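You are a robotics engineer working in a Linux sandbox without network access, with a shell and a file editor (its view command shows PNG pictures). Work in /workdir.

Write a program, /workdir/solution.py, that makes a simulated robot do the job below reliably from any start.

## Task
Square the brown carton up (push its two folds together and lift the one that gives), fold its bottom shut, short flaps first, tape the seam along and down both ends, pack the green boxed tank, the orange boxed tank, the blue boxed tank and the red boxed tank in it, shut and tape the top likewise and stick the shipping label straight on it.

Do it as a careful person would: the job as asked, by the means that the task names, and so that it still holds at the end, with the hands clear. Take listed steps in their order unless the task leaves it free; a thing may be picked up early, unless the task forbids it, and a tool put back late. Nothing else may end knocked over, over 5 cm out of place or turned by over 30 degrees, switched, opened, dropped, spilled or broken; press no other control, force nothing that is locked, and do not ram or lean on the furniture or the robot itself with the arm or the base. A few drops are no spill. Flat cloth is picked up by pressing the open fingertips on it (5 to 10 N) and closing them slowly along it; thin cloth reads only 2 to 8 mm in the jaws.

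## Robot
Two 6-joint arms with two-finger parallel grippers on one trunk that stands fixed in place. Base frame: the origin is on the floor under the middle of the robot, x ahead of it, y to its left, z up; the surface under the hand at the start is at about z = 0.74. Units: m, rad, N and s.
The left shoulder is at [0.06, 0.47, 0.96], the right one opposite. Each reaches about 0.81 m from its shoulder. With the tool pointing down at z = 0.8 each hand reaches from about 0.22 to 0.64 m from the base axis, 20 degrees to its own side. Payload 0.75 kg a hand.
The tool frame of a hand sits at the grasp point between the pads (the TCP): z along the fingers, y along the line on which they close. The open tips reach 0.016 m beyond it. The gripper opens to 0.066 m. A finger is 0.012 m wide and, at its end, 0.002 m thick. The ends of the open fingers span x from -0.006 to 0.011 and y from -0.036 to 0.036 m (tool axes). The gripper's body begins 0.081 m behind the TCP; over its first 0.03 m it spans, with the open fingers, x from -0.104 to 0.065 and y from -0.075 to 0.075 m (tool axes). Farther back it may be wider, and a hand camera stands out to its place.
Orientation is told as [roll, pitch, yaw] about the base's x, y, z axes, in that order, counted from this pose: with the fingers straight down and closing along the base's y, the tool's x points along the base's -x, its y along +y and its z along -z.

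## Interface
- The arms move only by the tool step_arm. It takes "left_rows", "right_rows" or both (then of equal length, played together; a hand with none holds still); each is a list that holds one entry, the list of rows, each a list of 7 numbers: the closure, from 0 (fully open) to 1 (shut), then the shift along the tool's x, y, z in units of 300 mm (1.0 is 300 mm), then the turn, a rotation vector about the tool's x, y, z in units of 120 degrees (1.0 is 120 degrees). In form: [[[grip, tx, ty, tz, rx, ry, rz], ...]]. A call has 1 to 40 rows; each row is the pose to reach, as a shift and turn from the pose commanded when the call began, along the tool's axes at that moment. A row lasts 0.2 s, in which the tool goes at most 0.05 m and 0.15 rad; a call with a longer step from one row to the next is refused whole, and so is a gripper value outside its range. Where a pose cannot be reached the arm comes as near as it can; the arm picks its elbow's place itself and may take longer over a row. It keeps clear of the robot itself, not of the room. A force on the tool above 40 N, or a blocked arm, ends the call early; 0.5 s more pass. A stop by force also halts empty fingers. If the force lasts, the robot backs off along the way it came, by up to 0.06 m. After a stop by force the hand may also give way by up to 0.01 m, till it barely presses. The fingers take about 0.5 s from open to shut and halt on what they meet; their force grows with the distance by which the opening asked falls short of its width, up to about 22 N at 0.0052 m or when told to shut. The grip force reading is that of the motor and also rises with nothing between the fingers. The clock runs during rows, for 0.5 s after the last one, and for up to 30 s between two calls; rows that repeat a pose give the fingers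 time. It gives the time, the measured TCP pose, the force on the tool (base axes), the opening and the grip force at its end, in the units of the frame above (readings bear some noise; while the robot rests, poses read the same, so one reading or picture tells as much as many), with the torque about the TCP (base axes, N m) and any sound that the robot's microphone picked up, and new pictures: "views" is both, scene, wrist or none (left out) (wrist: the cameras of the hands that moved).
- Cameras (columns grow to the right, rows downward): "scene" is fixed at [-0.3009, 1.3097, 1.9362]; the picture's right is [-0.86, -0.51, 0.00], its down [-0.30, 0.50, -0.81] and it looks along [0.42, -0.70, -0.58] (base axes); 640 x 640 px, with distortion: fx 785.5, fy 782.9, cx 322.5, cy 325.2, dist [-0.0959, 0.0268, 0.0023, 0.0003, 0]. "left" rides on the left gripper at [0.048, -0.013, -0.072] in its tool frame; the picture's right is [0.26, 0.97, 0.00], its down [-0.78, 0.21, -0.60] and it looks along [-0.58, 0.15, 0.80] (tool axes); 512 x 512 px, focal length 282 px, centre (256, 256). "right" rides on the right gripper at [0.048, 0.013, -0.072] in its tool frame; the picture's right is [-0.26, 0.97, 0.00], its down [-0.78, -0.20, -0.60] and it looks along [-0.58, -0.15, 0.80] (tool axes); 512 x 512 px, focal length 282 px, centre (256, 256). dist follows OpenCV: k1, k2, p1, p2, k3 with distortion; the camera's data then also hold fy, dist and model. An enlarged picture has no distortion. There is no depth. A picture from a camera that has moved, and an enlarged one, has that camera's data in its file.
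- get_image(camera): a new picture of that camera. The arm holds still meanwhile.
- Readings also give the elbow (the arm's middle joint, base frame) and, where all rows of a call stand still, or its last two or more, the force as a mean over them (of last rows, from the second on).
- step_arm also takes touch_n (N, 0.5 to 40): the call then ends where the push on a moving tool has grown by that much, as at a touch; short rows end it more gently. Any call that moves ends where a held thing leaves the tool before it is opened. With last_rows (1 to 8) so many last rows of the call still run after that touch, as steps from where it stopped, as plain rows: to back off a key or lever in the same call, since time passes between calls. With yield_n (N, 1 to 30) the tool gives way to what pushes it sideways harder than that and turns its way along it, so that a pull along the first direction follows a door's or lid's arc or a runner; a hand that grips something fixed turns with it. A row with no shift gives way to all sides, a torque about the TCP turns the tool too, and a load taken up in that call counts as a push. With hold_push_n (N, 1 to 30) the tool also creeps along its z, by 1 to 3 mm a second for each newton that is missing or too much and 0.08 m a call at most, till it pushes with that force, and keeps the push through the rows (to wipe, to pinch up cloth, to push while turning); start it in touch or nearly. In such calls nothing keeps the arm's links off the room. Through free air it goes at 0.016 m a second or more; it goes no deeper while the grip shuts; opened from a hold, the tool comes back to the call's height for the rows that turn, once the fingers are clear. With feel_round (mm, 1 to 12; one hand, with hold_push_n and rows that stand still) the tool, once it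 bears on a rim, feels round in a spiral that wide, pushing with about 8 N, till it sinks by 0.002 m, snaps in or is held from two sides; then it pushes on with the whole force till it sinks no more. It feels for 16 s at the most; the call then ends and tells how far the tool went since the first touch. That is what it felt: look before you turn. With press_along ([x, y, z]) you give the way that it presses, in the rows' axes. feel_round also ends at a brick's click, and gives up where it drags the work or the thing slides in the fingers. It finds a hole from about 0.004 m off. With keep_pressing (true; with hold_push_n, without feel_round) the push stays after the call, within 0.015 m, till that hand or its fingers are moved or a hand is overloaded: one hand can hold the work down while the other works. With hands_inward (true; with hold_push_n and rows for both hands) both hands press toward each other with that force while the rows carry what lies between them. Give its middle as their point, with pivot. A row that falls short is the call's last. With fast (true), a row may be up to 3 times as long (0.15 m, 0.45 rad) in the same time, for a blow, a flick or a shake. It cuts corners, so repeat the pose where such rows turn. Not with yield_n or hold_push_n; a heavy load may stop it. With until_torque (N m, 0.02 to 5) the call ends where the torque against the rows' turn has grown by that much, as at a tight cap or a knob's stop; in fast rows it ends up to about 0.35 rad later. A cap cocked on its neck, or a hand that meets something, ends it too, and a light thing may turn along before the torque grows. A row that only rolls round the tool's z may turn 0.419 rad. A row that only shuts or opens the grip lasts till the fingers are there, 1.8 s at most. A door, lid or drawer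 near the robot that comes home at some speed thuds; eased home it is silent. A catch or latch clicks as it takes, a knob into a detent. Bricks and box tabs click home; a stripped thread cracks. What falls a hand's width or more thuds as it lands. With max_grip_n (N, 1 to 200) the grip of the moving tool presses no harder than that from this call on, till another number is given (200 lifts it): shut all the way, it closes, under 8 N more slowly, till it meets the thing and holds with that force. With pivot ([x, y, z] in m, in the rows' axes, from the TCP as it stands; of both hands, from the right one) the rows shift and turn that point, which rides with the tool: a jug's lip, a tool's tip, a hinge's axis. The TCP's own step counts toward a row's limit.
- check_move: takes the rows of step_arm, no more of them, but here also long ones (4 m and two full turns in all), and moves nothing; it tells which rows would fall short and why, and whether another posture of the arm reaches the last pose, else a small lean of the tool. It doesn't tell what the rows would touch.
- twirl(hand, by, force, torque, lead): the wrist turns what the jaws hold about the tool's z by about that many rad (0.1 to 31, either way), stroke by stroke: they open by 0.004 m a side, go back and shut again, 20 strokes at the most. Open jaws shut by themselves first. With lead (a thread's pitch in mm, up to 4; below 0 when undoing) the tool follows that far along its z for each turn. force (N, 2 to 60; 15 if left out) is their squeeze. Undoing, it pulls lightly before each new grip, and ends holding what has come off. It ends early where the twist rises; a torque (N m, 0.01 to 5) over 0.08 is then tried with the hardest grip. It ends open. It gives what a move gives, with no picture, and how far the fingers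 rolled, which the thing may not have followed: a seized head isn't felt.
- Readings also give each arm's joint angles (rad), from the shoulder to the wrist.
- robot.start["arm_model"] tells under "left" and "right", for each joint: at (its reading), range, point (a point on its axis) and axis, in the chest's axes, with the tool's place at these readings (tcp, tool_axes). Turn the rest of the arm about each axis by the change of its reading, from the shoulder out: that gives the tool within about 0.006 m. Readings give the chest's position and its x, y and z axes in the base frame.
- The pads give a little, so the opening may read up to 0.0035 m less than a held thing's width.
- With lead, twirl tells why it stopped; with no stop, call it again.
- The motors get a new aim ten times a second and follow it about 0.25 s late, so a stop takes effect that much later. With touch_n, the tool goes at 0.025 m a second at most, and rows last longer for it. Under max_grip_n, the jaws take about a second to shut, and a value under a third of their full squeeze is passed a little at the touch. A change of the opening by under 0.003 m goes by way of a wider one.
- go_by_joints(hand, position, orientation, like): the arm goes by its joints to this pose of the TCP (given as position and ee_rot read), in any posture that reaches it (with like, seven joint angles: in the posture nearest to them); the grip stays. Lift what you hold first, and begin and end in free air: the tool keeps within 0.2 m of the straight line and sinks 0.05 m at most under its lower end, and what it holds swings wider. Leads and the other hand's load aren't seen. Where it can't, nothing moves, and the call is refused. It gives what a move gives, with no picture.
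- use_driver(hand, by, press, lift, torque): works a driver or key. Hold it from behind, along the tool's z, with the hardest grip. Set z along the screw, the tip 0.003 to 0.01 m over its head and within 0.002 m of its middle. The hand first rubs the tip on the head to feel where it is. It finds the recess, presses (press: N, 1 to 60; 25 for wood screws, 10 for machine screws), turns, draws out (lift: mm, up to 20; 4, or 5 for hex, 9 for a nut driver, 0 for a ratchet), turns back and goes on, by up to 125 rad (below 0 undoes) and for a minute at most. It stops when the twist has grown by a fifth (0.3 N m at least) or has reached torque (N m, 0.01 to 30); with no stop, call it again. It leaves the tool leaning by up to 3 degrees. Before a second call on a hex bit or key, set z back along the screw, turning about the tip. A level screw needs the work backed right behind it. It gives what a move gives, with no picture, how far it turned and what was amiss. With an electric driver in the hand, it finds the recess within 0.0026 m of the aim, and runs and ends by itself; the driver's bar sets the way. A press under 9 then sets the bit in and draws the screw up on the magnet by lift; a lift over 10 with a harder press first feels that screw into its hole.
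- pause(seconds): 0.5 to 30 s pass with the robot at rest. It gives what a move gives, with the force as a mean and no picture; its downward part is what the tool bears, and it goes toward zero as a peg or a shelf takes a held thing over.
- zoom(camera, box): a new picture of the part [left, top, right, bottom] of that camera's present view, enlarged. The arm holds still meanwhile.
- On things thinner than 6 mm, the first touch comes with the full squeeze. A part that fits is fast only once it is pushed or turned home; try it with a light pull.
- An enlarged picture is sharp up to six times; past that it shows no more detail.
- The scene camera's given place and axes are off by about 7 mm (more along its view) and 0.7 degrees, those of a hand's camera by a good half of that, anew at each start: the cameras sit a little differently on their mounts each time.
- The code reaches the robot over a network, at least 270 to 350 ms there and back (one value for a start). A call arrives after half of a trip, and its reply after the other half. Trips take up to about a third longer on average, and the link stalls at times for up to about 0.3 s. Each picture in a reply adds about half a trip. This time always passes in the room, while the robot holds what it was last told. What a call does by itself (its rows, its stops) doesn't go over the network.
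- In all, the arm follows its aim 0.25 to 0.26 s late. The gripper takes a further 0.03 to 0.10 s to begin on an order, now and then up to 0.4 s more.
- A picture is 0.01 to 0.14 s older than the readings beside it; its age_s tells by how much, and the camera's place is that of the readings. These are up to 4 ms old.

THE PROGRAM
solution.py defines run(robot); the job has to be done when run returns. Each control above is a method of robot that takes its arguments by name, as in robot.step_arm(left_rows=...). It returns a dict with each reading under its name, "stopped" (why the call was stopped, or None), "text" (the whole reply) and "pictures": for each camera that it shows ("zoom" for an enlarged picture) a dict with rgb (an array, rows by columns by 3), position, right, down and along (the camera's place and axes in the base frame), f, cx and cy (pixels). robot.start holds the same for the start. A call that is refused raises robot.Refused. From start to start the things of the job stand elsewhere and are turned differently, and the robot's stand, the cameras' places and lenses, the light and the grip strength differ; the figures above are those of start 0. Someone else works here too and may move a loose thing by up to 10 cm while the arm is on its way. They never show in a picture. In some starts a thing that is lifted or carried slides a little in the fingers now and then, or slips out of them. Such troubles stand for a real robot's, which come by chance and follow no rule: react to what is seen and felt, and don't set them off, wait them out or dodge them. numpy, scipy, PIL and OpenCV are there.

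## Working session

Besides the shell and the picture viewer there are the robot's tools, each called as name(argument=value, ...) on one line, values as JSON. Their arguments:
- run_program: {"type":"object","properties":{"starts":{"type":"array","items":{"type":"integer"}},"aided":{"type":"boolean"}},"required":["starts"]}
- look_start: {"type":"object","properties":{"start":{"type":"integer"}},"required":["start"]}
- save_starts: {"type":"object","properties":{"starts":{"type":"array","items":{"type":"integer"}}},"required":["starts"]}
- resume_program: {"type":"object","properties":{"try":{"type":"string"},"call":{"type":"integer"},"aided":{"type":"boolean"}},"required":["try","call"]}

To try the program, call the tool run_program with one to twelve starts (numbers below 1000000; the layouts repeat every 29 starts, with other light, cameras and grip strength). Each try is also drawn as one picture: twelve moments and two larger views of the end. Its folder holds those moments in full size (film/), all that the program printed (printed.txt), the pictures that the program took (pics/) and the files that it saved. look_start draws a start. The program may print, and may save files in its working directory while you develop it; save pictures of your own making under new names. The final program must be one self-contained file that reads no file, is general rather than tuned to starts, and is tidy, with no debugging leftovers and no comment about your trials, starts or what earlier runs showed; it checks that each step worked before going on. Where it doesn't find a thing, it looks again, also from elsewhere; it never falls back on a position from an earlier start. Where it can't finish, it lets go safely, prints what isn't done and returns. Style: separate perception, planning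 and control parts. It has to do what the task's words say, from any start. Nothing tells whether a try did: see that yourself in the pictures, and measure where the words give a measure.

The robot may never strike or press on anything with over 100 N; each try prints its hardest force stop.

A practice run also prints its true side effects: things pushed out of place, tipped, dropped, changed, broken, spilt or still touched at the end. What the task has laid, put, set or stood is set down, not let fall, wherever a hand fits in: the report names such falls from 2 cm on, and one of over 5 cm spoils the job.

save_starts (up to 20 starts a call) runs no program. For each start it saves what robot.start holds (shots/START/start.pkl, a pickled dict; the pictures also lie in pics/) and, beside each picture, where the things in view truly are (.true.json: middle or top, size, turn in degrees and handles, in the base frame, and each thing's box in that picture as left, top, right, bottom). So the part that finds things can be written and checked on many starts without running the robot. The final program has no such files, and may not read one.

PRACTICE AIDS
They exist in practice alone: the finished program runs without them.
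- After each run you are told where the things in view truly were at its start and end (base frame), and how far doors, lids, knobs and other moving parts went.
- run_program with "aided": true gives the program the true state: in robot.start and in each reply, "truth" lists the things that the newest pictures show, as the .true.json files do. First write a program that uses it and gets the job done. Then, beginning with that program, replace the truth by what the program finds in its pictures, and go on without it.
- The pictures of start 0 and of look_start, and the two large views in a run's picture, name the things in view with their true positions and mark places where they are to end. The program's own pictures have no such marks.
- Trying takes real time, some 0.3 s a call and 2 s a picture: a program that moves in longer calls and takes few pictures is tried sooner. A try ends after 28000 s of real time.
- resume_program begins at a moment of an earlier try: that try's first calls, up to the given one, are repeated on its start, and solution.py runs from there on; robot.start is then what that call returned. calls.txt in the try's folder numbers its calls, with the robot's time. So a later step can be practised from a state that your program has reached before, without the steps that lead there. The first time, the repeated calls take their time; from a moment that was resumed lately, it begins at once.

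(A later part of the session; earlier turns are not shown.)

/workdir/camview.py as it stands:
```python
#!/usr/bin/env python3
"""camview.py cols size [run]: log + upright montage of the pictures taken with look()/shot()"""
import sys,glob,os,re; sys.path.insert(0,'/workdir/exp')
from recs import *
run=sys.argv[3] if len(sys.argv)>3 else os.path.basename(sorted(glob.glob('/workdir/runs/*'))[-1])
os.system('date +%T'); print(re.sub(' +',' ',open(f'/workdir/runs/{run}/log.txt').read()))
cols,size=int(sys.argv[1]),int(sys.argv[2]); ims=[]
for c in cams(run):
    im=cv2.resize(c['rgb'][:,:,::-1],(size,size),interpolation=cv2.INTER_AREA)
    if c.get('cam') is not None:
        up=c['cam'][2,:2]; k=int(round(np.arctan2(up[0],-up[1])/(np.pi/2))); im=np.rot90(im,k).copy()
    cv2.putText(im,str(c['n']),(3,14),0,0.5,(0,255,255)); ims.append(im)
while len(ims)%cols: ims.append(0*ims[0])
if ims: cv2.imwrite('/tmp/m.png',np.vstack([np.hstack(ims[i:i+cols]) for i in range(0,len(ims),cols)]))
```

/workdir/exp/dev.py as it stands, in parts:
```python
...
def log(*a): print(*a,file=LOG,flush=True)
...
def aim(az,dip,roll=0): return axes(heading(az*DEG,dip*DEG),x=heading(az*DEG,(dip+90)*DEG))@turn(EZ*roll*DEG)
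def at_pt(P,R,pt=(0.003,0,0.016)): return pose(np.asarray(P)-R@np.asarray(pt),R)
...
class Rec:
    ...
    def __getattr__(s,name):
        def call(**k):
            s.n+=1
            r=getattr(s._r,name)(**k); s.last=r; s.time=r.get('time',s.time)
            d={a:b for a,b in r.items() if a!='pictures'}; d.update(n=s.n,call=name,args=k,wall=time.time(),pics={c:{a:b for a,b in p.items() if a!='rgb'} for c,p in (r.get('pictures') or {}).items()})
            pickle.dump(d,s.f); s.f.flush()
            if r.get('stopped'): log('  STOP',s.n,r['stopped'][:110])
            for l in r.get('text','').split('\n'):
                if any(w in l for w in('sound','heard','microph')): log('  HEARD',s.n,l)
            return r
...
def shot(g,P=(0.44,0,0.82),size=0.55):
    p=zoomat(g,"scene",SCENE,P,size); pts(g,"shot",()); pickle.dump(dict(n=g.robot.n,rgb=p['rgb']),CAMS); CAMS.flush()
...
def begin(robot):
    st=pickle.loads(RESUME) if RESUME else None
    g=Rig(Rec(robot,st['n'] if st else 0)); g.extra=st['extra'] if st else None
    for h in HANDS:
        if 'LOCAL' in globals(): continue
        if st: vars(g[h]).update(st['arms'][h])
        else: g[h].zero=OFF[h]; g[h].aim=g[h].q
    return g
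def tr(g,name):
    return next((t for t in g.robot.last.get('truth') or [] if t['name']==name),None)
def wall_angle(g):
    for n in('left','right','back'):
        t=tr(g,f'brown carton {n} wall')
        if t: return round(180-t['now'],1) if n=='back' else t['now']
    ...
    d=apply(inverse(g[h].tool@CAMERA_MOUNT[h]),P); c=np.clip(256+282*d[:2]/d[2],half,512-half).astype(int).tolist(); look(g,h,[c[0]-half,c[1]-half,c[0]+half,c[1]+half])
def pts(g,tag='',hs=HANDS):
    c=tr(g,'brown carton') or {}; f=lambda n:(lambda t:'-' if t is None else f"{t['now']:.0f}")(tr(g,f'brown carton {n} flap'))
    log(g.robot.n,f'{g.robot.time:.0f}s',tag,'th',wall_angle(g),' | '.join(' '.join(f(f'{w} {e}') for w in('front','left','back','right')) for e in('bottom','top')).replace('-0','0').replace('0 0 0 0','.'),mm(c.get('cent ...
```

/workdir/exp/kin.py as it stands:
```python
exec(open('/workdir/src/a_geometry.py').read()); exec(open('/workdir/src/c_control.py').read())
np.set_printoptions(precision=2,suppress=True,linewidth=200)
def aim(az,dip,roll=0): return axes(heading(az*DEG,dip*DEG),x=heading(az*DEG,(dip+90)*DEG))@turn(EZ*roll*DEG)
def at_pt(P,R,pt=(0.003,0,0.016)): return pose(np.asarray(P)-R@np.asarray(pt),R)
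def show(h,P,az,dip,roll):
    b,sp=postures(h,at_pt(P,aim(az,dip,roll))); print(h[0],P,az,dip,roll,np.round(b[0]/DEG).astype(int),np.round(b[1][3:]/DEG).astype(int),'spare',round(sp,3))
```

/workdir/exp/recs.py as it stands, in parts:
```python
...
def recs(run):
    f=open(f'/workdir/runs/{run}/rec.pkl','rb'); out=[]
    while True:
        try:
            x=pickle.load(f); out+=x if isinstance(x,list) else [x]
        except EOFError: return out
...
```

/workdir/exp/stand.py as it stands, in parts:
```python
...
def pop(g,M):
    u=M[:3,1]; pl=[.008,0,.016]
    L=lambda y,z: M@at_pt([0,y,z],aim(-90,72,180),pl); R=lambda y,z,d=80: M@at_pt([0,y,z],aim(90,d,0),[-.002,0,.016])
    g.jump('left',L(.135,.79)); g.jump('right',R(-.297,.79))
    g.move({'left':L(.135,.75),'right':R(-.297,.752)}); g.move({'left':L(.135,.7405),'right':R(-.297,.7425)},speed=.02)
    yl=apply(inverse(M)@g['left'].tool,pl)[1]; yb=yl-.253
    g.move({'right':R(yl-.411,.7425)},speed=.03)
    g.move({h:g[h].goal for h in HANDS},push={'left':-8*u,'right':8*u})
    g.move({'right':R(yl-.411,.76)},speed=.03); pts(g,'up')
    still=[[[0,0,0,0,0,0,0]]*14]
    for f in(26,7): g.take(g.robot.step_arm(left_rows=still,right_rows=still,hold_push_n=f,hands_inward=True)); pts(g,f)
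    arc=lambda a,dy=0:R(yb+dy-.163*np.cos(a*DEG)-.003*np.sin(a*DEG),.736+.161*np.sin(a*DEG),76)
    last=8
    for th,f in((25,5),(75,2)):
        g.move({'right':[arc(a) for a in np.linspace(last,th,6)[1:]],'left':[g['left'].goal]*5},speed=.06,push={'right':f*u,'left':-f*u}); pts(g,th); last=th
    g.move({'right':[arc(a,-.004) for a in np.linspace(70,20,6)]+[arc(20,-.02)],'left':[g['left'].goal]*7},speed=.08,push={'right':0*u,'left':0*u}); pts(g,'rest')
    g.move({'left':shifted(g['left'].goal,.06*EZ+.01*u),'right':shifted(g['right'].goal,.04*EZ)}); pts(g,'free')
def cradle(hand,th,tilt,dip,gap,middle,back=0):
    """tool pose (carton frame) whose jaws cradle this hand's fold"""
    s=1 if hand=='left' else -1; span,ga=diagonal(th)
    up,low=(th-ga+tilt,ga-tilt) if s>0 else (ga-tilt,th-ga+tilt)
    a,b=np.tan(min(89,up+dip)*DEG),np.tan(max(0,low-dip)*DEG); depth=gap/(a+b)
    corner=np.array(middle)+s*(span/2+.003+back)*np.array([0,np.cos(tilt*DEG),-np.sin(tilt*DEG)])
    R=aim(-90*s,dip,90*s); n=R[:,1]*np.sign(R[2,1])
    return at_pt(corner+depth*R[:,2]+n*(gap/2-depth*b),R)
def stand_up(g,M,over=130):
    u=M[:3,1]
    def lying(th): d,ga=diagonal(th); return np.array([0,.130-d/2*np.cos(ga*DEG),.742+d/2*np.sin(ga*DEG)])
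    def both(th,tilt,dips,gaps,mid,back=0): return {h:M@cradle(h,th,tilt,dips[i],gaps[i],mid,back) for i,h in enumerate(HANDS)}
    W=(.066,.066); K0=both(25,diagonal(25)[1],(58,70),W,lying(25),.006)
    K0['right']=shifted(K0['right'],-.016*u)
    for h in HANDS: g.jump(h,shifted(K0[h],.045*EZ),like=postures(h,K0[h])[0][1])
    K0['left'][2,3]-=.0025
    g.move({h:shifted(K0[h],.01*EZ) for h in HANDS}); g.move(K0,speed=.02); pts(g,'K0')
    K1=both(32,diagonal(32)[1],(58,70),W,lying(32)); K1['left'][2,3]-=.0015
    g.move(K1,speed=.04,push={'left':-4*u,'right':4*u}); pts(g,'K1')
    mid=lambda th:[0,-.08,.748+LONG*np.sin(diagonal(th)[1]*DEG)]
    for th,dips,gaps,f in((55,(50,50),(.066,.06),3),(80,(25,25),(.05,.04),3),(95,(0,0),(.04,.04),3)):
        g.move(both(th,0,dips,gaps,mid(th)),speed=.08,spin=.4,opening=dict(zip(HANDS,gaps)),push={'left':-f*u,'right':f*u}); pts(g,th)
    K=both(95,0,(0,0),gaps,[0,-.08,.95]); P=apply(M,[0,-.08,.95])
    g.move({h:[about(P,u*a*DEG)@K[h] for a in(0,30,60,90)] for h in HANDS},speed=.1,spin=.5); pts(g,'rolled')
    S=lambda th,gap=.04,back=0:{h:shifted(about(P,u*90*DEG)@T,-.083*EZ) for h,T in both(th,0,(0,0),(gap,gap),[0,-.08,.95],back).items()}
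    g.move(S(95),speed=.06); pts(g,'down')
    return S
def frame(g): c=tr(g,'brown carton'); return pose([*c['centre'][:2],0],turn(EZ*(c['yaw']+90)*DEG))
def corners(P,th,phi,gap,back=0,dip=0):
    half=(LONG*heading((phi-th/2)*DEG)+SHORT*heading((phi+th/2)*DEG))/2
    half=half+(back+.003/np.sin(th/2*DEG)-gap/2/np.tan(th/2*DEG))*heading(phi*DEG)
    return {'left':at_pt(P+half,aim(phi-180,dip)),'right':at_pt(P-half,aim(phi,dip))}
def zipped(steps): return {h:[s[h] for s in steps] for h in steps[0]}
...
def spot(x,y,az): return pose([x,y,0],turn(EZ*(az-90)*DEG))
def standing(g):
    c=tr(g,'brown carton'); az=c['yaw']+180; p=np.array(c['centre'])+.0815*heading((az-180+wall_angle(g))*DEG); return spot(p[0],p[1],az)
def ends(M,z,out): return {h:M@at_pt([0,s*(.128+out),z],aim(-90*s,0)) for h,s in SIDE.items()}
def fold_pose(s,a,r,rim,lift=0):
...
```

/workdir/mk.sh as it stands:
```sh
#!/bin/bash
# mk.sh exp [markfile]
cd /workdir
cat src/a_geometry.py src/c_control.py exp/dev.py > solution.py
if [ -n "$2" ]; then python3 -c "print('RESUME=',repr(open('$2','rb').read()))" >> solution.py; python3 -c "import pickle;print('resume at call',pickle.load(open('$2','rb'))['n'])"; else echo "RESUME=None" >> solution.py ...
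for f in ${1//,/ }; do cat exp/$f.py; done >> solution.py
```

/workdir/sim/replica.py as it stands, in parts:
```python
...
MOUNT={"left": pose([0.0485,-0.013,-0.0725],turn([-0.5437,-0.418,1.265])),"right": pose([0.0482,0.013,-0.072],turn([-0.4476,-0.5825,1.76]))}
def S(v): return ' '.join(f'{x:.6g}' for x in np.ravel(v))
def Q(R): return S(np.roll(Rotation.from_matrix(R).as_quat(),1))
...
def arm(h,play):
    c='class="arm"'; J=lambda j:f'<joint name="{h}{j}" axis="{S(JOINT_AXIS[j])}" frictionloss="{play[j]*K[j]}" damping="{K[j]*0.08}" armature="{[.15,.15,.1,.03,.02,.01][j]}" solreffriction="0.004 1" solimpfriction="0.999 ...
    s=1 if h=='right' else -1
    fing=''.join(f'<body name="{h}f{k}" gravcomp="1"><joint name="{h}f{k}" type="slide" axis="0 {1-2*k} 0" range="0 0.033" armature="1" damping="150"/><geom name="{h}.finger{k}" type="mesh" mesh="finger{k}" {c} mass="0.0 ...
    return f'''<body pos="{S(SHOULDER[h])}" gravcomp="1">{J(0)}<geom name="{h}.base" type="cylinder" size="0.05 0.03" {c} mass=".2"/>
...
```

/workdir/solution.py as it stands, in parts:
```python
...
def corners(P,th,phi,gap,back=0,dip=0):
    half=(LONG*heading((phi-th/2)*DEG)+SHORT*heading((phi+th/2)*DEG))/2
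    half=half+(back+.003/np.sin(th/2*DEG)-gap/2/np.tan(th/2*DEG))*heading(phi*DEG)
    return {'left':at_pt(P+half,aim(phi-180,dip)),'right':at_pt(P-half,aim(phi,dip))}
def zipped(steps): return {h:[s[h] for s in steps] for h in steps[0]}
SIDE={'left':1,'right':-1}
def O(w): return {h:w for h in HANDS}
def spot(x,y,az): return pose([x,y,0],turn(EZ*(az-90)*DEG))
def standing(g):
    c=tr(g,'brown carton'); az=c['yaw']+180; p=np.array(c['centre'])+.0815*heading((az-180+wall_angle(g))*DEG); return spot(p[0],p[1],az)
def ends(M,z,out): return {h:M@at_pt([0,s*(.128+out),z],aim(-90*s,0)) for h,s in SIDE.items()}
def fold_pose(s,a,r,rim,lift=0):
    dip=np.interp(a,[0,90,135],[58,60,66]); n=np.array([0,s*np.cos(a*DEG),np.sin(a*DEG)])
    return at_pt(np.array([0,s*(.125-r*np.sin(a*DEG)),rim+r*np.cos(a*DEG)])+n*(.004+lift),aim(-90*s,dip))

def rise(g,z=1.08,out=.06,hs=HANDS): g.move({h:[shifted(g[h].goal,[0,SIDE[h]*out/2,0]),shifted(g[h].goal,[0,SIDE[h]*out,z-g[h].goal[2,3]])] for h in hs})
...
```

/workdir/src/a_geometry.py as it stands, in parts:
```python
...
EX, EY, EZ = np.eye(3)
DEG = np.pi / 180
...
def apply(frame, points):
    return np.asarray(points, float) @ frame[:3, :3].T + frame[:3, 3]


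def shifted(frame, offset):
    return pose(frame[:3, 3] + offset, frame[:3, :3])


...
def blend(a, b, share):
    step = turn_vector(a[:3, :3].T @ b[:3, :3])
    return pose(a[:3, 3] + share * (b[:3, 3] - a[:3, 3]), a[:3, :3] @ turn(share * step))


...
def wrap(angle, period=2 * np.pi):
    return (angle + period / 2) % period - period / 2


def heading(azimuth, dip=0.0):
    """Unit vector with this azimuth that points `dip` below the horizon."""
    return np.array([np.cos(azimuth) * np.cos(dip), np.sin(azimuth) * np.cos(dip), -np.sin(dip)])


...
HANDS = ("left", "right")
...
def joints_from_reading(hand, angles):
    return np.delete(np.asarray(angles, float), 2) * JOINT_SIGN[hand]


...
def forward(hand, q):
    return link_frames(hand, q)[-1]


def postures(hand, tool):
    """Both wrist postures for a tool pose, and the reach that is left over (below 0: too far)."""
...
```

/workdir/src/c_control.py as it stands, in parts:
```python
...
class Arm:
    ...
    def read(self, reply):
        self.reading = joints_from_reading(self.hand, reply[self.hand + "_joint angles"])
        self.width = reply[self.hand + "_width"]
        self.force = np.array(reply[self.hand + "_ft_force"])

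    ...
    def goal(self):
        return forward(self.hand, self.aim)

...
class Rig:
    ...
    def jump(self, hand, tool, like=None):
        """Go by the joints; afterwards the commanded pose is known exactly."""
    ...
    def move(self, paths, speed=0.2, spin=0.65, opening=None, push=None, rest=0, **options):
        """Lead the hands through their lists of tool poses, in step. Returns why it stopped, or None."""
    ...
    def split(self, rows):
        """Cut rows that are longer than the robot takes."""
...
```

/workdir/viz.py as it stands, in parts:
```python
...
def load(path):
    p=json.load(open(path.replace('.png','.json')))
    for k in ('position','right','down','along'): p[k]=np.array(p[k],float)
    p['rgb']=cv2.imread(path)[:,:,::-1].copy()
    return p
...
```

resume_program(try="030_start0", call=40, aided=true)

```text
start 0: the program ran to its end; ended at 96 s after 11 calls; force stops 0; side effects: order carton left bottom is still touched; order carton right bottom is still touched; picture: runs/031_start0/film.png
truly, at the start (base frame, m): brown carton middle [0.44, 0.07, 0.742], turned -90.0 degrees; boxed tank middle [0.35, 0.275, 0.761], turned 3.0 degrees; brown carton inside top [0.395, 0.07, 0.823], turned -90.0 degrees; boxed tank middle [0.32, 0.394, 0.761], turned 75.0 degrees; boxed tank middle [0.482, 0.33, 0.761], turned 173.0 degrees; boxed tank middle [0.459, 0.461, 0.761], turned 29.0 degrees; shipping label middle [0.555, -0.45, 0.815], turned -90.0 degrees; brown carton back bottom flap middle [0.349, -0.09, 0.751], turned to 0.0 degrees (shut 90.0, open 0.0); brown carton front bottom flap middle [0.349, 0.07, 0.742], turned to 0.0 degrees (shut 90.0, open 0.0); brown carton left bottom flap middle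 [0.353, 0.115, 0.748], turned to 0.0 degrees (shut 90.0, open 0.0); brown carton back wall middle [0.44, -0.09, 0.751], turned to 178.0 degrees (shut 90.0, open 0.0); brown carton left wall middle [0.44, 0.115, 0.748], turned to 2.0 degrees (shut 90.0, open 0.0); brown carton back top flap middle [0.531, -0.09, 0.751], turned to 0.0 degrees (shut 90.0, open 0.0); brown carton front top flap middle [0.531, 0.07, 0.742], turned to 0.0 degrees (shut 90.0, open 0.0); brown carton left top flap middle [0.527, 0.115, 0.748], turned to 0.0 degrees (shut 90.0, open 0.0); spray mask middle [0.375, 0.62, 0.754], turned -89.0 degrees
truly, at the end (base frame, m): brown carton middle [0.367, -0.068, 0.871], turned -31.0 degrees; boxed tank middle [0.35, 0.275, 0.761], turned 3.0 degrees; boxed tank middle [0.32, 0.394, 0.761], turned 75.0 degrees; boxed tank middle [0.482, 0.33, 0.761], turned 173.0 degrees; boxed tank middle [0.459, 0.461, 0.761], turned 29.0 degrees; shipping label middle [0.555, -0.45, 0.815], turned -90.0 degrees; brown carton left bottom flap middle [0.33, 0.037, 0.959], turned to 2.6 degrees (shut 90.0, open 0.0); brown carton right bottom flap middle [0.545, -0.091, 0.959], turned to 2.3 degrees (shut 90.0, open 0.0); brown carton left wall middle [0.329, 0.039, 0.871], turned to 60.1 degrees (shut 90.0, open 0.0); brown carton front bottom flap middle [0.367, -0.067, 0.963], turned to 0.1 degrees (shut 90.0, open 0.0); brown carton right wall middle [0.546, -0.092, 0.871], turned to 60.1 degrees (shut 90.0, open 0.0); brown carton back bottom flap middle [0.508, 0.014, 0.963], turned to 0.0 degrees (shut 90.0, open 0.0); brown carton back wall middle [0.508, 0.014, 0.871], turned to 119.9 degrees (shut 90.0, open 0.0); brown carton left top flap middle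 [0.329, 0.039, 0.784], turned to 0.0 degrees (shut 90.0, open 0.0); brown carton right top flap middle [0.546, -0.092, 0.784], turned to -0.0 degrees (shut 90.0, open 0.0); brown carton front top flap middle [0.367, -0.067, 0.78], turned to 0.6 degrees (shut 90.0, open 0.0)
truly, parts that move: brown carton back bottom flap turns from 90 (shut) to 0 (open) degrees: 0 at the start, 0 to 0 on the way, 0 at the end; brown carton front bottom flap turns from 90 (shut) to 0 (open) degrees: 0 at the start, 0 to 0.1 on the way, 0.1 at the end; brown carton left bottom flap turns from 90 (shut) to 0 (open) degrees: 0 at the start, 0 to 2.6 on the way, 2.6 at the end; brown carton back wall turns from 90 (shut) to 0 (open) degrees: 178 at the start, 47.1 to 178 on the way, 119.9 at the end; brown carton left wall turns from 90 (shut) to 0 (open) degrees: 2 at the start, 2 to 132.9 on the way, 60.1 at the end; brown carton back top flap turns from 90 (shut) to 0 (open) degrees: 0 at the start, 0 to 1.8 on the way, 0.9 at the end; brown carton front top flap turns from 90 (shut) to 0 (open) degrees: 0 at the start, 0 to 0.9 on the way, 0.6 at the end; brown carton left top flap turns from 90 (shut) to 0 (open) degrees: 0 at the start, 0 to 0 on the way, 0 at the end
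```

```bash
cd /workdir && ./camview.py 3 400
```

```text
00:46:41
40 0s ready th 73.9 . | 1 0 - 0 [375 -64 871] -42.0 90 l[329 88 970] F[ 0 -2 2] r[ 481 -170 971] F[9 4 0]
41 0s shot th 73.9 . | 1 0 - 0 [375 -64 871] -42.0 90
42 0s shot th 73.9 . | 1 0 - 0 [375 -64 871] -42.0 90
43 90s 0 th 73.7 0 1 0 1 | 1 0 - 0 [375 -64 871] -42.0 90 l[340 70 971] F[-3 6 -2] r[ 471 -153 971] F[11 4 2]
[0.1, 0.9, 0.0, 0.8]
44 91s 3 th 72.6 0 1 0 1 | 1 0 - 0 [375 -64 871] -41.0 90 l[341 68 972] F[-4 6 -2] r[ 472 -153 971] F[7 2 0]
[0.1, 1.2, 0.0, 1.0]
45 92s 6 th 70.2 0 2 0 2 | 1 0 - 0 [373 -65 871] -40.0 90 l[343 65 973] F[-3 6 -1] r[ 470 -152 970] F[10 3 1]
[0.1, 2.5, 0.0, 2.1]
46 92s shot th 70.2 0 2 0 2 | 1 0 - 0 [373 -65 871] -40.0 90
48 94s 10 th 65.6 0 3 0 2 | 1 0 - 0 [370 -67 871] -36.0 90 l[345 62 971] F[-3 7 -1] r[ 468 -149 970] F[10 2 1]
[0.1, 2.6, 0.0, 2.3]
49 95s 15 th 60.4 0 3 0 2 | 1 0 - 0 [366 -68 871] -31.0 90 l[347 58 971] F[-4 6 -2] r[ 466 -144 971] F[10 4 2]
[0.1, 2.6, 0.0, 2.3]
50 95s shot th 60.1 0 3 0 2 | 1 0 - 0 [367 -67 871] -31.0 90
```

View /tmp/m.png

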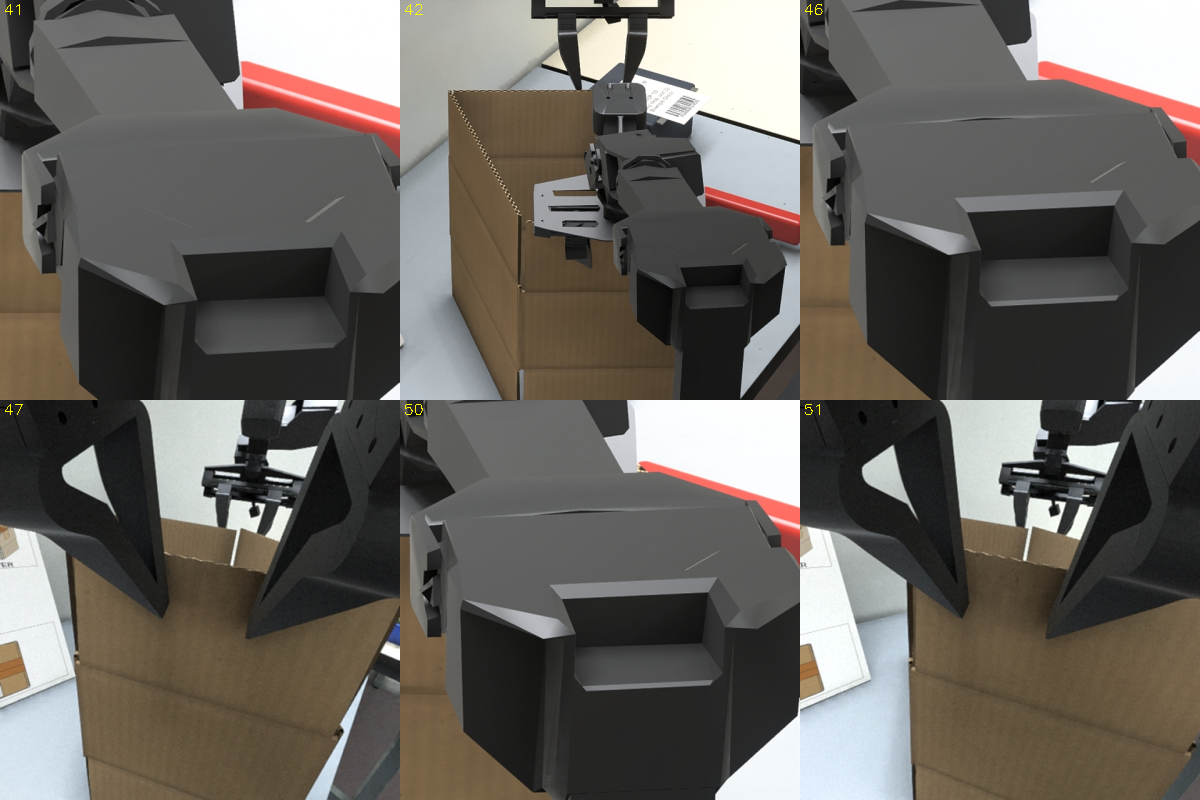

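```bash
cd /workdir && python3 - <<'E'
import sys; sys.path.insert(0,'exp')
from recs import *
for d in recs('030_start0'):
    if 36<=d['n']<=40:
        t=[t for t in d['truth'] if t['name']=='brown carton'][0]; print(d['n'],d['call'],d['time'],t['centre'],t['yaw'],*[np.round(joints_from_reading(h,d[h+'_joint angles'])/DEG) for h in HANDS])
        if d['n']==37: q0={h:joints_from_reading(h,d[h+'_joint angles']) for h in HANDS}
        if d['n']==39:
            for h in HANDS:
                q1=joints_from_reading(h,d[h+'_joint angles']); print(h,[np.round(forward(h,q0[h]+s*(q1-q0[h]))[:3,3]*100).astype(int).tolist() for s in np.linspace(0,1,8)])
E
```

```text
36 step_arm 75.4 [0.333, -0.08, 0.871] -59.0 [-52.  35. 141.  11. -87.  -1.] [  13.   61.   65. -102. -105.   50.]
37 step_arm 76.4 [0.333, -0.08, 0.871] -59.0 [-47.  32. 146.  16. -90.  -1.] [  12.   61.   67. -103. -105.   50.]
38 go_by_joints 80.2 [0.344, -0.093, 0.871] -59.0 [-54.  -4. 102.  -3.  50.   7.] [  12.   61.   67. -103. -105.   50.]
39 go_by_joints 85.8 [0.375, -0.064, 0.871] -42.0 [-54.  -4. 102.  -3.  50.   7.] [ 21.  38.  35.  32. 107. -92.]
left [[30, 13, 89], [33, 11, 88], [36, 9, 89], [37, 8, 91], [38, 7, 93], [37, 8, 97], [35, 9, 101], [31, 11, 106]]
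right [[47, -19, 87], [60, -15, 91], [72, -17, 98], [78, -23, 101], [78, -27, 101], [72, -27, 99], [62, -22, 101], [50, -19, 107]]
40 step_arm 87.4 [0.375, -0.064, 0.871] -42.0 [-55.   3. 106.  -3.  38.   7.] [ 24.  35.  58.  31.  91. -99.]
```

```bash
cd /workdir && python3 - <<'E'
import sys; sys.path.insert(0,'exp')
from recs import *
for d in recs('030_start0'):
    if d['n'] in(36,37): print(d['stopped'],[k for k in d if not k.startswith(('left','right'))],len(d['args']['left_rows'][0]),[l for l in d['text'].split('\n') if not l.startswith(('left_','right_','chest','time'))])
E
```

```text
None ['stopped', 'text', 'time', 'chest position', 'chest axes', 'truth', 'n', 'call', 'args', 'wall', 'pics'] 5 ['right hand out of reach, approached as far as the arm can: row 5 (row 5: joint 5 at its end (1 is at the shoulder); short by 0.009 m and 0.017 rad)', "left joints allow a turn about the tool's z of: [1.745, -2.967]", "right joints allow a turn about the tool's z of: [2.094, -3.84]"]
None ['stopped', 'text', 'time', 'chest position', 'chest axes', 'truth', 'n', 'call', 'args', 'wall', 'pics'] 6 ['right hand out of reach, approached as far as the arm can: row 1 (row 1: joint 5 at its end (1 is at the shoulder); short by 0.026 m and 0.017 rad)', "left joints allow a turn about the tool's z of: [1.745, -2.967]", "right joints allow a turn about the tool's z of: [2.094, -3.84]"]
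```

```bash
cd /workdir && python3 - <<'E'
exec(open('/workdir/exp/kin.py').read())
for y0 in(0,-.1):
  for az in(105,120):
    for dip,roll in((0,0),(25,180)):
        for h,s in(('left',1),('right',-1)):
            if h=='right' and az==105: continue
            show(h,np.round(np.array([.40,y0,.88])+s*.14*heading(az*DEG),2),az-180*(s>0),dip,roll)
E
```

```text
l [0.36 0.14 0.88] -75 0 0 [ -26   33  135 -131   83  172] [ 49 -83  -8] spare 0.322
l [0.36 0.14 0.88] -75 25 180 [ -29   16  135 -118   48  -28] [ 62 -48 152] spare 0.32
l [0.33 0.12 0.88] -60 0 0 [ -45   32  144 -165   86  179] [ 15 -86  -1] spare 0.363
r [ 0.47 -0.12  0.88] 120 0 0 [  17   62   62   83  100 -124] [ -97 -100   56] spare 0.057
l [0.33 0.12 0.88] -60 25 180 [ -46   12  143 -161   41   -9] [ 19 -41 171] spare 0.357
r [ 0.47 -0.12  0.88] 120 25 180 [19 51 65 63 88 62] [-117  -88 -118] spare 0.067
l [0.36 0.04 0.88] -75 0 0 [ -42   37  123 -146   73  169] [ 34 -73 -11] spare 0.267
l [0.36 0.04 0.88] -75 25 180 [ -44   23  122 -130   37  -29] [ 50 -37 151] spare 0.26
l [0.33 0.02 0.88] -60 0 0 [ -58   35  128 -178   73  180] [  2 -73   0] spare 0.287
r [ 0.47 -0.22  0.88] 120 0 0 [   7   58   70   75  108 -131] [-105 -108   49] spare 0.079
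l [0.33 0.02 0.88] -60 25 180 [ -58   21  126 -177   32   -2] [  3 -32 178] spare 0.278
r [ 0.47 -0.22  0.88] 120 25 180 [ 9 46 75 58 93 53] [-122  -93 -127] spare 0.091
```

```bash
cd /workdir && python3 - <<'E'
s=open('exp/dev.py').read()
s=s.replace("if any(w in l for w in('sound','heard','microph')): log('  HEARD',s.n,l)","if any(w in l for w in('sound','heard','microph','out of reach')): log('  NOTE',s.n,l[:200])")
s=s.replace("def pts(g,tag='',hs=HANDS):\n","MARKS=open('marks.pkl','wb')\ndef pts(g,tag='',hs=HANDS):\n    pickle.dump(dict(n=g.robot.n,arms={h:vars(a) for h,a in g.arms.items()},extra=g.extra),MARKS); MARKS.flush()\n")
s=s.replace("g.extra=st['extra'] if st else None","g.extra=(st['extra'] if st else None) or {}")
s+='''
def parked(h,wrist): return np.r_[(-10 if h=='left' else 10)*DEG,-25*DEG,105*DEG,wrist]
def jump_q(g,h,q): g.jump(h,forward(h,q),like=q)
def go(g,h,T,which=0):
    q=postures(h,T)[0][which]
    if q[4]*g[h].aim[4]<0:
        jump_q(g,h,parked(h,g[h].aim[3:])); jump_q(g,h,parked(h,q[3:]))
    jump_q(g,h,q)
'''
open('exp/dev.py','w').write(s)
open('mk.sh','w').write('''#!/bin/bash
# mk.sh exp[,exp] [markfile | run call]
cd /workdir
cat src/a_geometry.py src/c_control.py exp/dev.py > solution.py
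python3 - "$2" "$3" >> solution.py <<'P'
import sys,pickle,glob
a,n=sys.argv[1:]
if not a: print('RESUME=None'); sys.exit()
if n:
    f=open(glob.glob(f'runs/{a}*/marks.pkl')[0],'rb')
    while (m:=pickle.load(f))['n']!=int(n): pass
else: m=pickle.load(open(a,'rb'))
print('RESUME=',repr(pickle.dumps(m))); print('resume at call',m['n'],file=sys.stderr)
P
for f in ${1//,/ }; do cat exp/$f.py; done >> solution.py
''')
E
cat > exp/s2.py <<'E'
def run(robot):
    g=begin(robot); M=g.extra['M']
    P=apply(M,[0,-.08,.869]); P[0]=.41
    if 'LOCAL' not in globals():
        g.move(corners(P,105,105,.025),speed=.05,opening=O(.025))
        g.move(zipped([corners(P,a,108,.025) for a in np.linspace(105,125,6)]),speed=.05); pts(g,125)
        g.move(zipped([corners(P,a,108,.025) for a in np.linspace(125,60,8)]),speed=.05,push=O(0*EY)); pts(g,'released')
    else: g.move(corners(P,60,108,.025))
    M=standing(g); rise(g,1.05,.1,['right']); E=ends(M,.871,.05); go(g,'right',shifted(E['right'],[0,-.03,.05]))
    g.move(E,opening=O(.066)); g.move(ends(M,.871,-.002),speed=.04,push={h:-5*s*M[:3,1] for h,s in SIDE.items()}); pts(g,'squeezed')
    N=spot(.40,-.04,120)
    for k in(1,2,3):
        K=blend(M,N,k/3); g.move(zipped([ends(blend(M,N,(k-j)/3),.873,-.002) for j in(.5,0)]),speed=.08,spin=.4,push={h:-5*s*K[:3,1] for h,s in SIDE.items()})
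    g.move(ends(N,.870,-.002)); pts(g,'turned'); g.move(ends(N,.870,.03),speed=.04,push=O(0*EY)); pts(g,'let go'); log(standing(g)[:2,3])
    F=lambda a,r,lift=0:{h:N@fold_pose(s,a,r,.918,lift) for h,s in SIDE.items()}
    rise(g,1.05)
    for h in HANDS: go(g,h,F(0,.13,.05)[h])
    N=standing(g); g.move(F(0,.06,.015)); pts(g,'ready'); last=0
    for a in(0,5,10,20):
        g.move(F(a,.06),speed=.03); pts(g,a)
    if abs(wall_angle(g)-90)>10: return
    for top in(90,115,138):
        g.move(zipped([F(a,np.interp(a,[0,135],[.06,.045])) for a in np.linspace(max(last,20),top,8)]),speed=.05,spin=.4); pts(g,top); last=40
        if top==138: shot(g,(.4,-.04,.9))
        g.move(zipped([F(a,.05) for a in np.linspace(top,last,8)]),speed=.08); pts(g,'back')
    shot(g,(.4,-.04,.9))
E
./mk.sh stand,s2 runs/029_start0/mark_stood.pkl; ./loc.py 0 'at=(.44,-.005,-120,90,100)' q=3
```

```text
54 51s shot th 91.4 -9 124 -7 128 | 8 1 4 0 [330 -69 870] -68 90
55 53s back th 91.4 -9 84 -7 86 | 8 1 4 0 [331 -69 870] -68 90 l[374 52 960] F[0 0 0] r[ 444 -128 959] F[0 0 0]
56 53s shot th 91.4 -9 84 -7 86 | 8 1 4 0 [331 -69 870] -68 90
CONTACTS carton~leaflet@0.1-0.1 right~LIMIT4@2.6-3.4 right~LIMIT5@5.4-15.6 left~LIMIT1@13.3-14.6 left~WHIRL@13.3-13.3 leaflet~left.wrist@13.6-15.8
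MOVED carton 100
sim 53s wall 10sresume at call 26
```

```bash
cd /workdir && sed -i 's/z\],aim(-90\*s,0)) for h,s in SIDE/z],aim(-90,0) if s>0 else aim(90,20,180)) for h,s in SIDE/' exp/stand.py && sed -i 's/else: g.move(corners(P,60,108,.025))/else: g.move(corners(P,60,108,.025)); robot.d.qpos[robot.m.body("front").jntadr[0]*0+robot.m.jnt_qposadr[robot.m.body("front").jntadr[0]]:][:7]=robot.m.qpos0[robot.m.jnt_qposadr[robot.m.body("front").jntadr[0]]:][:7]; g.robot.pause(seconds=.5)/' exp/s2.py && ./mk.sh stand,s2 runs/029_start0/mark_stood.pkl; ./loc.py 0 'at=(.41,-.01,-114,90,91)' q=2
```

```text
56 54s back th 90.0 0 83 0 86 | 1 0 10 0 [332 -83 870] -59 90 l[354 41 959] F[0 0 0] r[ 453 -124 958] F[0 0 0]
57 54s shot th 90.0 0 83 0 86 | 1 0 10 0 [332 -83 870] -59 90
CONTACTS right~LIMIT4@3.1-3.9
MOVED carton 78
sim 54s wall 5sresume at call 26
```

```bash
cd /workdir && sed -i "s/rise(g,1.05,.1,\['right'\]);/T=g['right'].goal; g.move({'right':[at_pt(T[:3,3]+[0,-.03,.02],aim(95,0)),at_pt(T[:3,3]+[0,-.1,.18],aim(80,0))]});/" exp/s2.py && ./mk.sh stand,s2 runs/029_start0/mark_stood.pkl; ./loc.py 0 'at=(.41,-.01,-114,90,91)' q=1
```

```text
57 54s shot th 90.0 0 83 0 86 | 1 0 10 0 [332 -83 870] -59 90
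CONTACTS
MOVED carton 78
sim 54s wall 5sresume at call 26
```

resume_program(try="029_start0", call=26, aided=true)

```text
start 0: the program ran to its end; ended at 118 s after 32 calls; force stops 0; side effects: none; picture: runs/032_start0/film.png
truly, at the start (base frame, m): brown carton middle [0.44, 0.07, 0.742], turned -90.0 degrees; boxed tank middle [0.35, 0.275, 0.761], turned 3.0 degrees; brown carton inside top [0.395, 0.07, 0.823], turned -90.0 degrees; boxed tank middle [0.32, 0.394, 0.761], turned 75.0 degrees; boxed tank middle [0.482, 0.33, 0.761], turned 173.0 degrees; boxed tank middle [0.459, 0.461, 0.761], turned 29.0 degrees; shipping label middle [0.555, -0.45, 0.815], turned -90.0 degrees; brown carton back bottom flap middle [0.349, -0.09, 0.751], turned to 0.0 degrees (shut 90.0, open 0.0); brown carton front bottom flap middle [0.349, 0.07, 0.742], turned to 0.0 degrees (shut 90.0, open 0.0); brown carton left bottom flap middle [0.353, 0.115, 0.748], turned to 0.0 degrees (shut 90.0, open 0.0); brown carton back wall middle [0.44, -0.09, 0.751], turned to 178.0 degrees (shut 90.0, open 0.0); brown carton left wall middle [0.44, 0.115, 0.748], turned to 2.0 degrees (shut 90.0, open 0.0); brown carton back top flap middle [0.531, -0.09, 0.751], turned to 0.0 degrees (shut 90.0, open 0.0); brown carton front top flap middle [0.531, 0.07, 0.742], turned to 0.0 degrees (shut 90.0, open 0.0); brown carton left top flap middle [0.527, 0.115, 0.748], turned to 0.0 degrees (shut 90.0, open 0.0); spray mask middle [0.375, 0.62, 0.754], turned -89.0 degrees
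truly, at the end (base frame, m): brown carton middle [0.338, -0.09, 0.871], turned -56.0 degrees; boxed tank middle [0.35, 0.275, 0.761], turned 3.0 degrees; boxed tank middle [0.32, 0.394, 0.761], turned 75.0 degrees; boxed tank middle [0.482, 0.33, 0.761], turned 173.0 degrees; boxed tank middle [0.459, 0.461, 0.761], turned 29.0 degrees; shipping label middle [0.555, -0.45, 0.815], turned -90.0 degrees; brown carton left bottom flap middle [0.355, 0.03, 0.942], turned to 54.0 degrees (shut 90.0, open 0.0); brown carton right bottom flap middle [0.459, -0.121, 0.935], turned to 65.9 degrees (shut 90.0, open 0.0); brown carton left wall middle [0.337, 0.058, 0.871], turned to 87.5 degrees (shut 90.0, open 0.0); brown carton right wall middle [0.479, -0.153, 0.871], turned to 87.5 degrees (shut 90.0, open 0.0); brown carton back bottom flap middle [0.479, -0.004, 0.963], turned to -1.1 degrees (shut 90.0, open 0.0); brown carton front bottom flap middle [0.338, -0.091, 0.963], turned to -1.5 degrees (shut 90.0, open 0.0); brown carton back wall middle [0.478, -0.005, 0.871], turned to 92.5 degrees (shut 90.0, open 0.0); brown carton left top flap middle [0.337, 0.058, 0.784], turned to 0.0 degrees (shut 90.0, open 0.0); brown carton right top flap middle [0.479, -0.153, 0.784], turned to -0.0 degrees (shut 90.0, open 0.0); brown carton back top flap middle [0.477, -0.005, 0.78], turned to 0.7 degrees (shut 90.0, open 0.0)
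truly, parts that move: brown carton back bottom flap turns from 90 (shut) to 0 (open) degrees: 0 at the start, -6.2 to 0 on the way, -1.1 at the end; brown carton front bottom flap turns from 90 (shut) to 0 (open) degrees: 0 at the start, -5.6 to 0.1 on the way, -1.5 at the end; brown carton left bottom flap turns from 90 (shut) to 0 (open) degrees: 0 at the start, 0 to 98 on the way, 54 at the end; brown carton back wall turns from 90 (shut) to 0 (open) degrees: 178 at the start, 47.1 to 178 on the way, 92.5 at the end; brown carton left wall turns from 90 (shut) to 0 (open) degrees: 2 at the start, 2 to 132.9 on the way, 87.5 at the end; brown carton back top flap turns from 90 (shut) to 0 (open) degrees: 0 at the start, 0 to 1.8 on the way, 0.7 at the end; brown carton front top flap turns from 90 (shut) to 0 (open) degrees: 0 at the start, -0.1 to 0.2 on the way, -0.1 at the end; brown carton left top flap turns from 90 (shut) to 0 (open) degrees: 0 at the start, 0 to 0 on the way, 0 at the end
```

```bash
cd /workdir && ./camview.py 2 400
```

```text
00:52:32
28 61s 125 th 132.9 0 0 - 0 | 0 0 1 0 [322 -9 872] -132.0 90 l[416 92 868] F[-4 4 3] r[ 395 -101 870] F[ 4 0 -4]
29 63s released th 91.2 - 0 0 0 | - 0 1 0 [332 21 871] -114.0 90 l[380 156 868] F[ 2 -1 -4] r[ 439 -167 869] F[-5 -1 3]
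35 78s squeezed th 89.9 . | 0 0 - 0 [341 23 871] -114.0 90 l[461 113 868] F[12 8 -4] r[ 359 -129 875] F[ -8 -17 8]
39 84s turned th 88.2 0 0 - 0 | 0 0 - 0 [335 -81 871] -59.0 90 l[335 70 869] F[-5 8 4] r[ 469 -155 874] F[ 2 -8 3]
40 86s let go th 87.8 . | - 0 - 0 [333 -79 871] -59.0 90 l[319 96 869] F[ 1 -3 -4] r[ 479 -175 871] F[-8 -2 1]
[ 0.4044 -0.0397]
46 99s ready th 87.8 . | - 0 - 0 [333 -79 871] -59.0 90 l[331 85 978] F[ 2 -2 2] r[ 479 -163 978] F[1 1 2]
47 101s 0 th 87.2 0 4 0 2 | - 0 1 0 [335 -84 871] -57.0 90 l[338 72 977] F[-4 6 -2] r[ 474 -155 975] F[11 3 1]
48 102s 5 th 86.6 0 7 0 5 | - 0 1 0 [335 -85 871] -56.0 90 l[340 68 976] F[-4 7 -2] r[ 473 -153 975] F[10 2 2]
49 103s 10 th 85.7 0 10 0 8 | - 0 1 0 [335 -86 871] -55.0 90 l[343 64 976] F[-4 7 -2] r[ 473 -150 975] F[11 2 2]
50 104s 20 th 84.6 0 18 0 14 | - 0 1 0 [335 -87 871] -55.0 90 l[347 55 974] F[-5 9 -2] r[ 471 -147 975] F[11 0 2]
51 106s 90 th 85.9 -6 72 -6 73 | - 0 1 0 [337 -88 871] -55.0 90 l[370 23 938] F[-1 4 14] r[ 450 -110 937] F[ 2 -3 15]
52 108s back th 86.6 -2 41 -2 45 | - 0 1 0 [334 -87 871] -55.0 90 l[356 42 961] F[ 3 -6 0] r[ 454 -121 958] F[ 0 0 -2]
53 110s 115 th 87.6 -2 95 -1 107 | - 0 1 0 [337 -87 871] -56.0 90 l[370 27 918] F[-5 9 12] r[ 448 -109 909] F[2 0 6]
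54 112s back th 87.4 -2 49 -1 55 | - 0 1 0 [337 -88 871] -56.0 90 l[355 43 958] F[ 4 -6 1] r[ 454 -120 957] F[ 2 2 -3]
55 115s 138 th 87.6 -2 98 -1 125 | - 0 1 0 [337 -88 871] -56.0 90 l[367 26 916] F[ 6 -9 19] r[ 447 -112 892] F[0 2 4]
56 115s shot th 87.6 -2 98 -1 125 | - 0 1 0 [337 -88 871] -56.0 90
57 117s back th 87.5 -2 54 -1 66 | - 0 1 0 [338 -90 871] -56.0 90 l[355 40 958] F[ 4 -6 0] r[ 454 -122 957] F[ 0 0 -2]
58 117s shot th 87.5 -2 54 -1 66 | - 0 1 0 [338 -90 871] -56.0 90
```

```bash
cd /workdir && sed -i 's/k=s.P\[.keep.\]/k=np.r_[s.P["keep"],[.58]*8]/' sim/replica.py && sed -i 's/friction="0.75 0.002 0.0001"/friction="{MUF} 0.002 0.0001"/; s/^def S(v)/MUF=float(os.environ.get("MUF",.4))\ndef S(v)/' sim/replica.py && python3 - <<'E'
s=open('exp/stand.py').read()
s=s.replace("R=aim(-90*s,dip,90*s);","R=aim(-90*s,dip,-90*s);").replace(",like=postures(h,K0[h])[0][1]","")
s=s.replace("((25,5),(75,2))","((25,9),(75,2))")
a=s.index("    S=lambda th,gap=.04"); b=s.index("def frame(g)")
s=s[:a]+'''    P=np.array([.39,P[1]-.02,.95]); v=heading(72*DEG)
    g.move(corners(P,100,68,.03),speed=.08,spin=.35,opening=O(.03),push={'left':-2*v,'right':2*v}); pts(g,'turned'); P[2]=.866
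    g.move(corners(P,100,68,.025),speed=.06,opening=O(.025)); pts(g,'down')
    g.move(zipped([corners(P,a,68,.025) for a in np.linspace(100,126,6)]),speed=.05); pts(g,'over')
    g.move(zipped([corners(P,a,68,.025) for a in np.linspace(126,70,8)]+[corners(P,70,68,.025,.02)]),speed=.05,push=O(0*EY)); pts(g,'released')
'''+s[b:]
s=s.replace("def corners(P,th,phi,gap,back=0,dip=0):","def corners(P,th,phi,gap,back=0,dip=20):").replace("aim(phi-180,dip)),'right':at_pt(P-half,aim(phi,dip))","aim(phi-180,dip,180)),'right':at_pt(P-half,aim(phi,dip,180))")
a=s.index("def standing(g)")
s=s[:a]+'''def standing(g,near=155):
    c=tr(g,'brown carton'); az=c['yaw']+180; th=wall_angle(g) or 90
    p=np.array(c['centre'])+.0815*heading((az-180+th)*DEG); return spot(p[0],p[1],near+wrap(az-near,180))
def sides(N,z,out): return {h:N@at_pt([s*(.083+out),0,z],aim(90+90*s,20,180),[.008,0,.016]) for h,s in SIDE.items()}
def squeeze(N,f): return {h:-f*s*N[:3,0] for h,s in SIDE.items()}
def align(g,M,N,z):
    g.move(zipped([sides(M,z,.08),sides(M,z,.02)]),opening=O(.066)); g.move(sides(M,z,0),speed=.04,push=squeeze(M,3)); pts(g,'squeezed')
    for k in(1,2):
        g.move(zipped([sides(blend(M,N,(k-j)/2),z+.002,0) for j in(.66,.33,0)]),speed=.08,spin=.4,push=squeeze(blend(M,N,k/2),3))
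    g.move(sides(N,z-.002,0)); g.move(sides(N,z,.03),speed=.05,push=squeeze(N,0)); pts(g,'aligned')
def shut(g,N,rim):
    N=shifted(N,rim*EZ)
    def near(a,r,lift=0): return N@at_pt([0,.125-r*np.sin(a*DEG)+(.006+lift)*np.cos(a*DEG),r*np.cos(a*DEG)+(.006+lift)*np.sin(a*DEG)],aim(-90,48))
    R=lambda y,z,dip,x=0: N@at_pt([x,y,z],aim(0,dip))
    L=lambda x,y,z,dip=48,az=205: N@at_pt([x,y,z],aim(az,dip))
    g.move({h:shifted(g[h].goal,s*.03*N[:3,0]+EZ*(rim+.14-g[h].goal[2,3])) for h,s in SIDE.items()})
    g.jump('left',near(0,.14,.04)); g.jump('right',R(-.17,.11,55))
    g.move({'left':near(0,.06,.012),'right':R(-.162,.05,60)},opening={'right':0}); pts(g,'ready')
    g.move({'left':[near(a,.055) for a in(0,20,45)],'right':[R(-.145,.05,62),R(-.115,.05,66),R(-.085,.045,70)]},speed=.05); pts(g,45)
    g.move({'left':[near(a,r) for a,r in((60,.05),(75,.042),(93,.035))],'right':[R(-.06,.03,75),R(-.045,.012,78),R(-.035,-.008,78)]},speed=.04,opening={'right':.066}); pts(g,90)
    g.move({'right':[R(-.02,-.018,78),R(.004,-.022,78),R(0,-.028,78)]},speed=.04); pts(g,'both held')
    g.move({'left':[near(45,.05,.02),L(.02,.19,.09,48,240),L(.11,.16,.07,40),L(.105,.08,.06,40)]},opening={'left':0}); pts(g,'left off')
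    def long(s,a,r): return s*(.08-r*np.sin(a*DEG)+.006*np.cos(a*DEG)),.0035+r*np.cos(a*DEG)+.006*np.sin(a*DEG)
    Ll=lambda a,r,y=.08:L(long(1,a,r)[0],y,long(1,a,r)[1],45); Rl=lambda a,r:N@at_pt([long(-1,a,r)[0],-.07,long(-1,a,r)[1]],aim(25,45))
    g.move({'left':[Ll(a,.055) for a in(0,20,38)]},speed=.05); pts(g,'trapped')
    g.move({'right':[R(0,.03,78,-.005),R(-.02,.1,70,-.03),shifted(Rl(0,.11),-.04*N[:3,0]),shifted(Rl(0,.055),-.02*N[:3,0])]},opening={'right':.04}); pts(g,'right off')
    g.move({'left':[Ll(a,.055,.06) for a in(38,38,50,70,90)],'right':[Rl(a,.05) for a in(0,30,55,75,90)]},speed=.06); pts(g,'shut')
    g.move({'left':[L(.01,.06,.012,45),L(-.003,.06,.012,45),L(-.003,.06,.008,45)]},speed=.03); pts(g,'over seam')
    g.move({'right':shifted(g['right'].goal,.1*EZ-.08*N[:3,0])}); pts(g,'held')
'''
open('exp/stand.py','w').write(s)
E
cat > exp/s2.py <<'E'
def run(robot):
    g=begin(robot); stand_up(g,frame(g))
    N=spot(.39,-.04,155); align(g,standing(g,200),N,.875); N=standing(g); g.extra['N']=N; log(N[:2,3])
    shut(g,N,.918); shot(g,(.4,-.04,.9))
E
./mk.sh stand,s2 runs/029_start0/mark_rest.pkl; ./loc.py 0 'at=(.449,.075,-91,0,23)' t=44:66:8 v=-25,30,0.6 n=260
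```

```text
19 7s K0 th 22.8 . | . [449 75 741] -91 0 l[451 182 758] F[-4 3 12] r[ 444 -176 800] F[0 0 0]
20 9s K1 th 28.9 . | . [452 79 743] -90 1 l[452 178 760] F[0 5 3] r[ 449 -150 816] F[ 0 -6 0]
21 11s 55 th 54.2 . | . [450 61 786] -91 20 l[451 155 850] F[ 0 4 -1] r[ 446 -157 840] F[ 0 -4 0]
22 13s 80 th 82.4 . | . [453 41 802] -91 29 l[455 141 887] F[0 4 0] r[ 447 -147 872] F[ 0 -4 0]
23 15s 95 th 100.1 . | . [452 21 809] -91 33 l[454 129 897] F[0 5 1] r[ 448 -137 881] F[ 0 -4 1]
24 20s rolled th 103.9 . | . [366 19 949] -125 91 l[459 124 948] F[0 3 0] r[ 434 -133 948] F[ 0 -3 -1]
25 22s turned th 108.8 . | . [331 39 956] -162 99 l[467 75 949] F[1 1 0] r[ 309 -125 948] F[-1 -1 0]
26 25s down th 106.4 . | 0 0 4 0 [335 41 870] -162 90 l[469 79 867] F[1 2 1] r[ 308 -127 867] F[-2 -2 1]
27 26s over th 129.3 . | -2 0 3 0 [326 34 870] -174 90 l[465 47 866] F[2 2 0] r[315 -91 866] F[-2 -2 0]
28 29s released th 89.7 . | -1 0 3 0 [347 45 870] -154 90 l[481 129 866] F[0 0 0] r[ 300 -179 865] F[0 0 0]
30 33s squeezed th 88.6 . | -1 0 4 0 [352 46 870] -154 90 l[347 49 872] F[-2 5 2] r[ 418 -107 870] F[ 1 -5 0]
34 39s aligned th 87.3 . | -1 0 4 0 [431 31 870] 155 90 l[440 64 871] F[0 0 0] r[ 341 -145 869] F[0 0 0]
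[ 0.3931 -0.0412]
38 47s ready th 86.4 4 0 0 -2 | -1 0 4 0 [425 31 870] 157 90 l[264 20 978] F[0 0 0] r[ 539 -110 968] F[0 0 0]
39 50s 45 th 78.0 4 2 0 3 | -6 0 19 -2 [431 5 870] 162 91 l[272 -21 967] F[-12 5 6] r[ 521 -123 969] F[13 -6 4]
40 53s 90 th 77.6 -43 77 -36 74 | -1 -9 14 -3 [401 41 870] 165 91 l[316 -7 940] F[ 0 2 10] r[450 -65 937] F[ 2 -6 22]
41 55s both held th 78.5 -44 78 -37 75 | 1 -9 13 -3 [400 44 870] 165 91 l[316 -3 938] F[-2 4 11] r[448 -64 937] F[ 6 -9 27]
42 59s left off th 88.0 -31 118 -17 36 | 12 -9 5 -3 [379 67 869] 164 90 l[364 86 980] F[-1 0 2] r[395 -38 899] F[0 1 4]
43 61s trapped th 88.0 -18 118 -17 36 | 12 -9 5 -3 [379 67 869] 164 90 l[341 38 968] F[0 0 0] r[395 -38 899] F[0 1 4]
44 64s right off th 87.8 -18 59 -14 36 | 10 -9 6 -3 [379 64 869] 164 90 l[341 38 968] F[0 0 0] r[ 411 -167 977] F[0 0 0]
45 66s shut th 82.5 -14 59 -3 36 | 11 -9 6 -3 [377 73 869] 176 89 l[352 6 933] F[0 1 3] r[446 -99 930] F[0 0 0]
46 68s over seam th 80.8 -12 59 -4 36 | 9 -9 8 -3 [370 61 869] -178 90 l[344 -13 931] F[-1 5 6] r[ 451 -105 929] F[ 0 -4 1]
47 70s held th 80.8 -12 59 -4 36 | 8 -9 8 -3 [370 59 870] -179 90 l[345 -14 931] F[2 1 6] r[ 411 -171 1027] F[0 0 0]
48 70s shot th 80.8 -12 59 -4 36 | 8 -9 8 -3 [370 59 870] -179 90
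CONTACTS left.finger0~table@6.0-8.0 carton~stand@50.8-50.8 carton.back-bottom~right.cam@55.6-61.3 left~WHIRL@56.8-56.8 carton.front-bottom~left.cam@65.3-68.8 carton.front-bottom~left.rail@65.7-70.1 carton.front-bottom~left.motor@67.0-70.1
MOVED carton 152
sim 70s wall 11sresume at call 15
```

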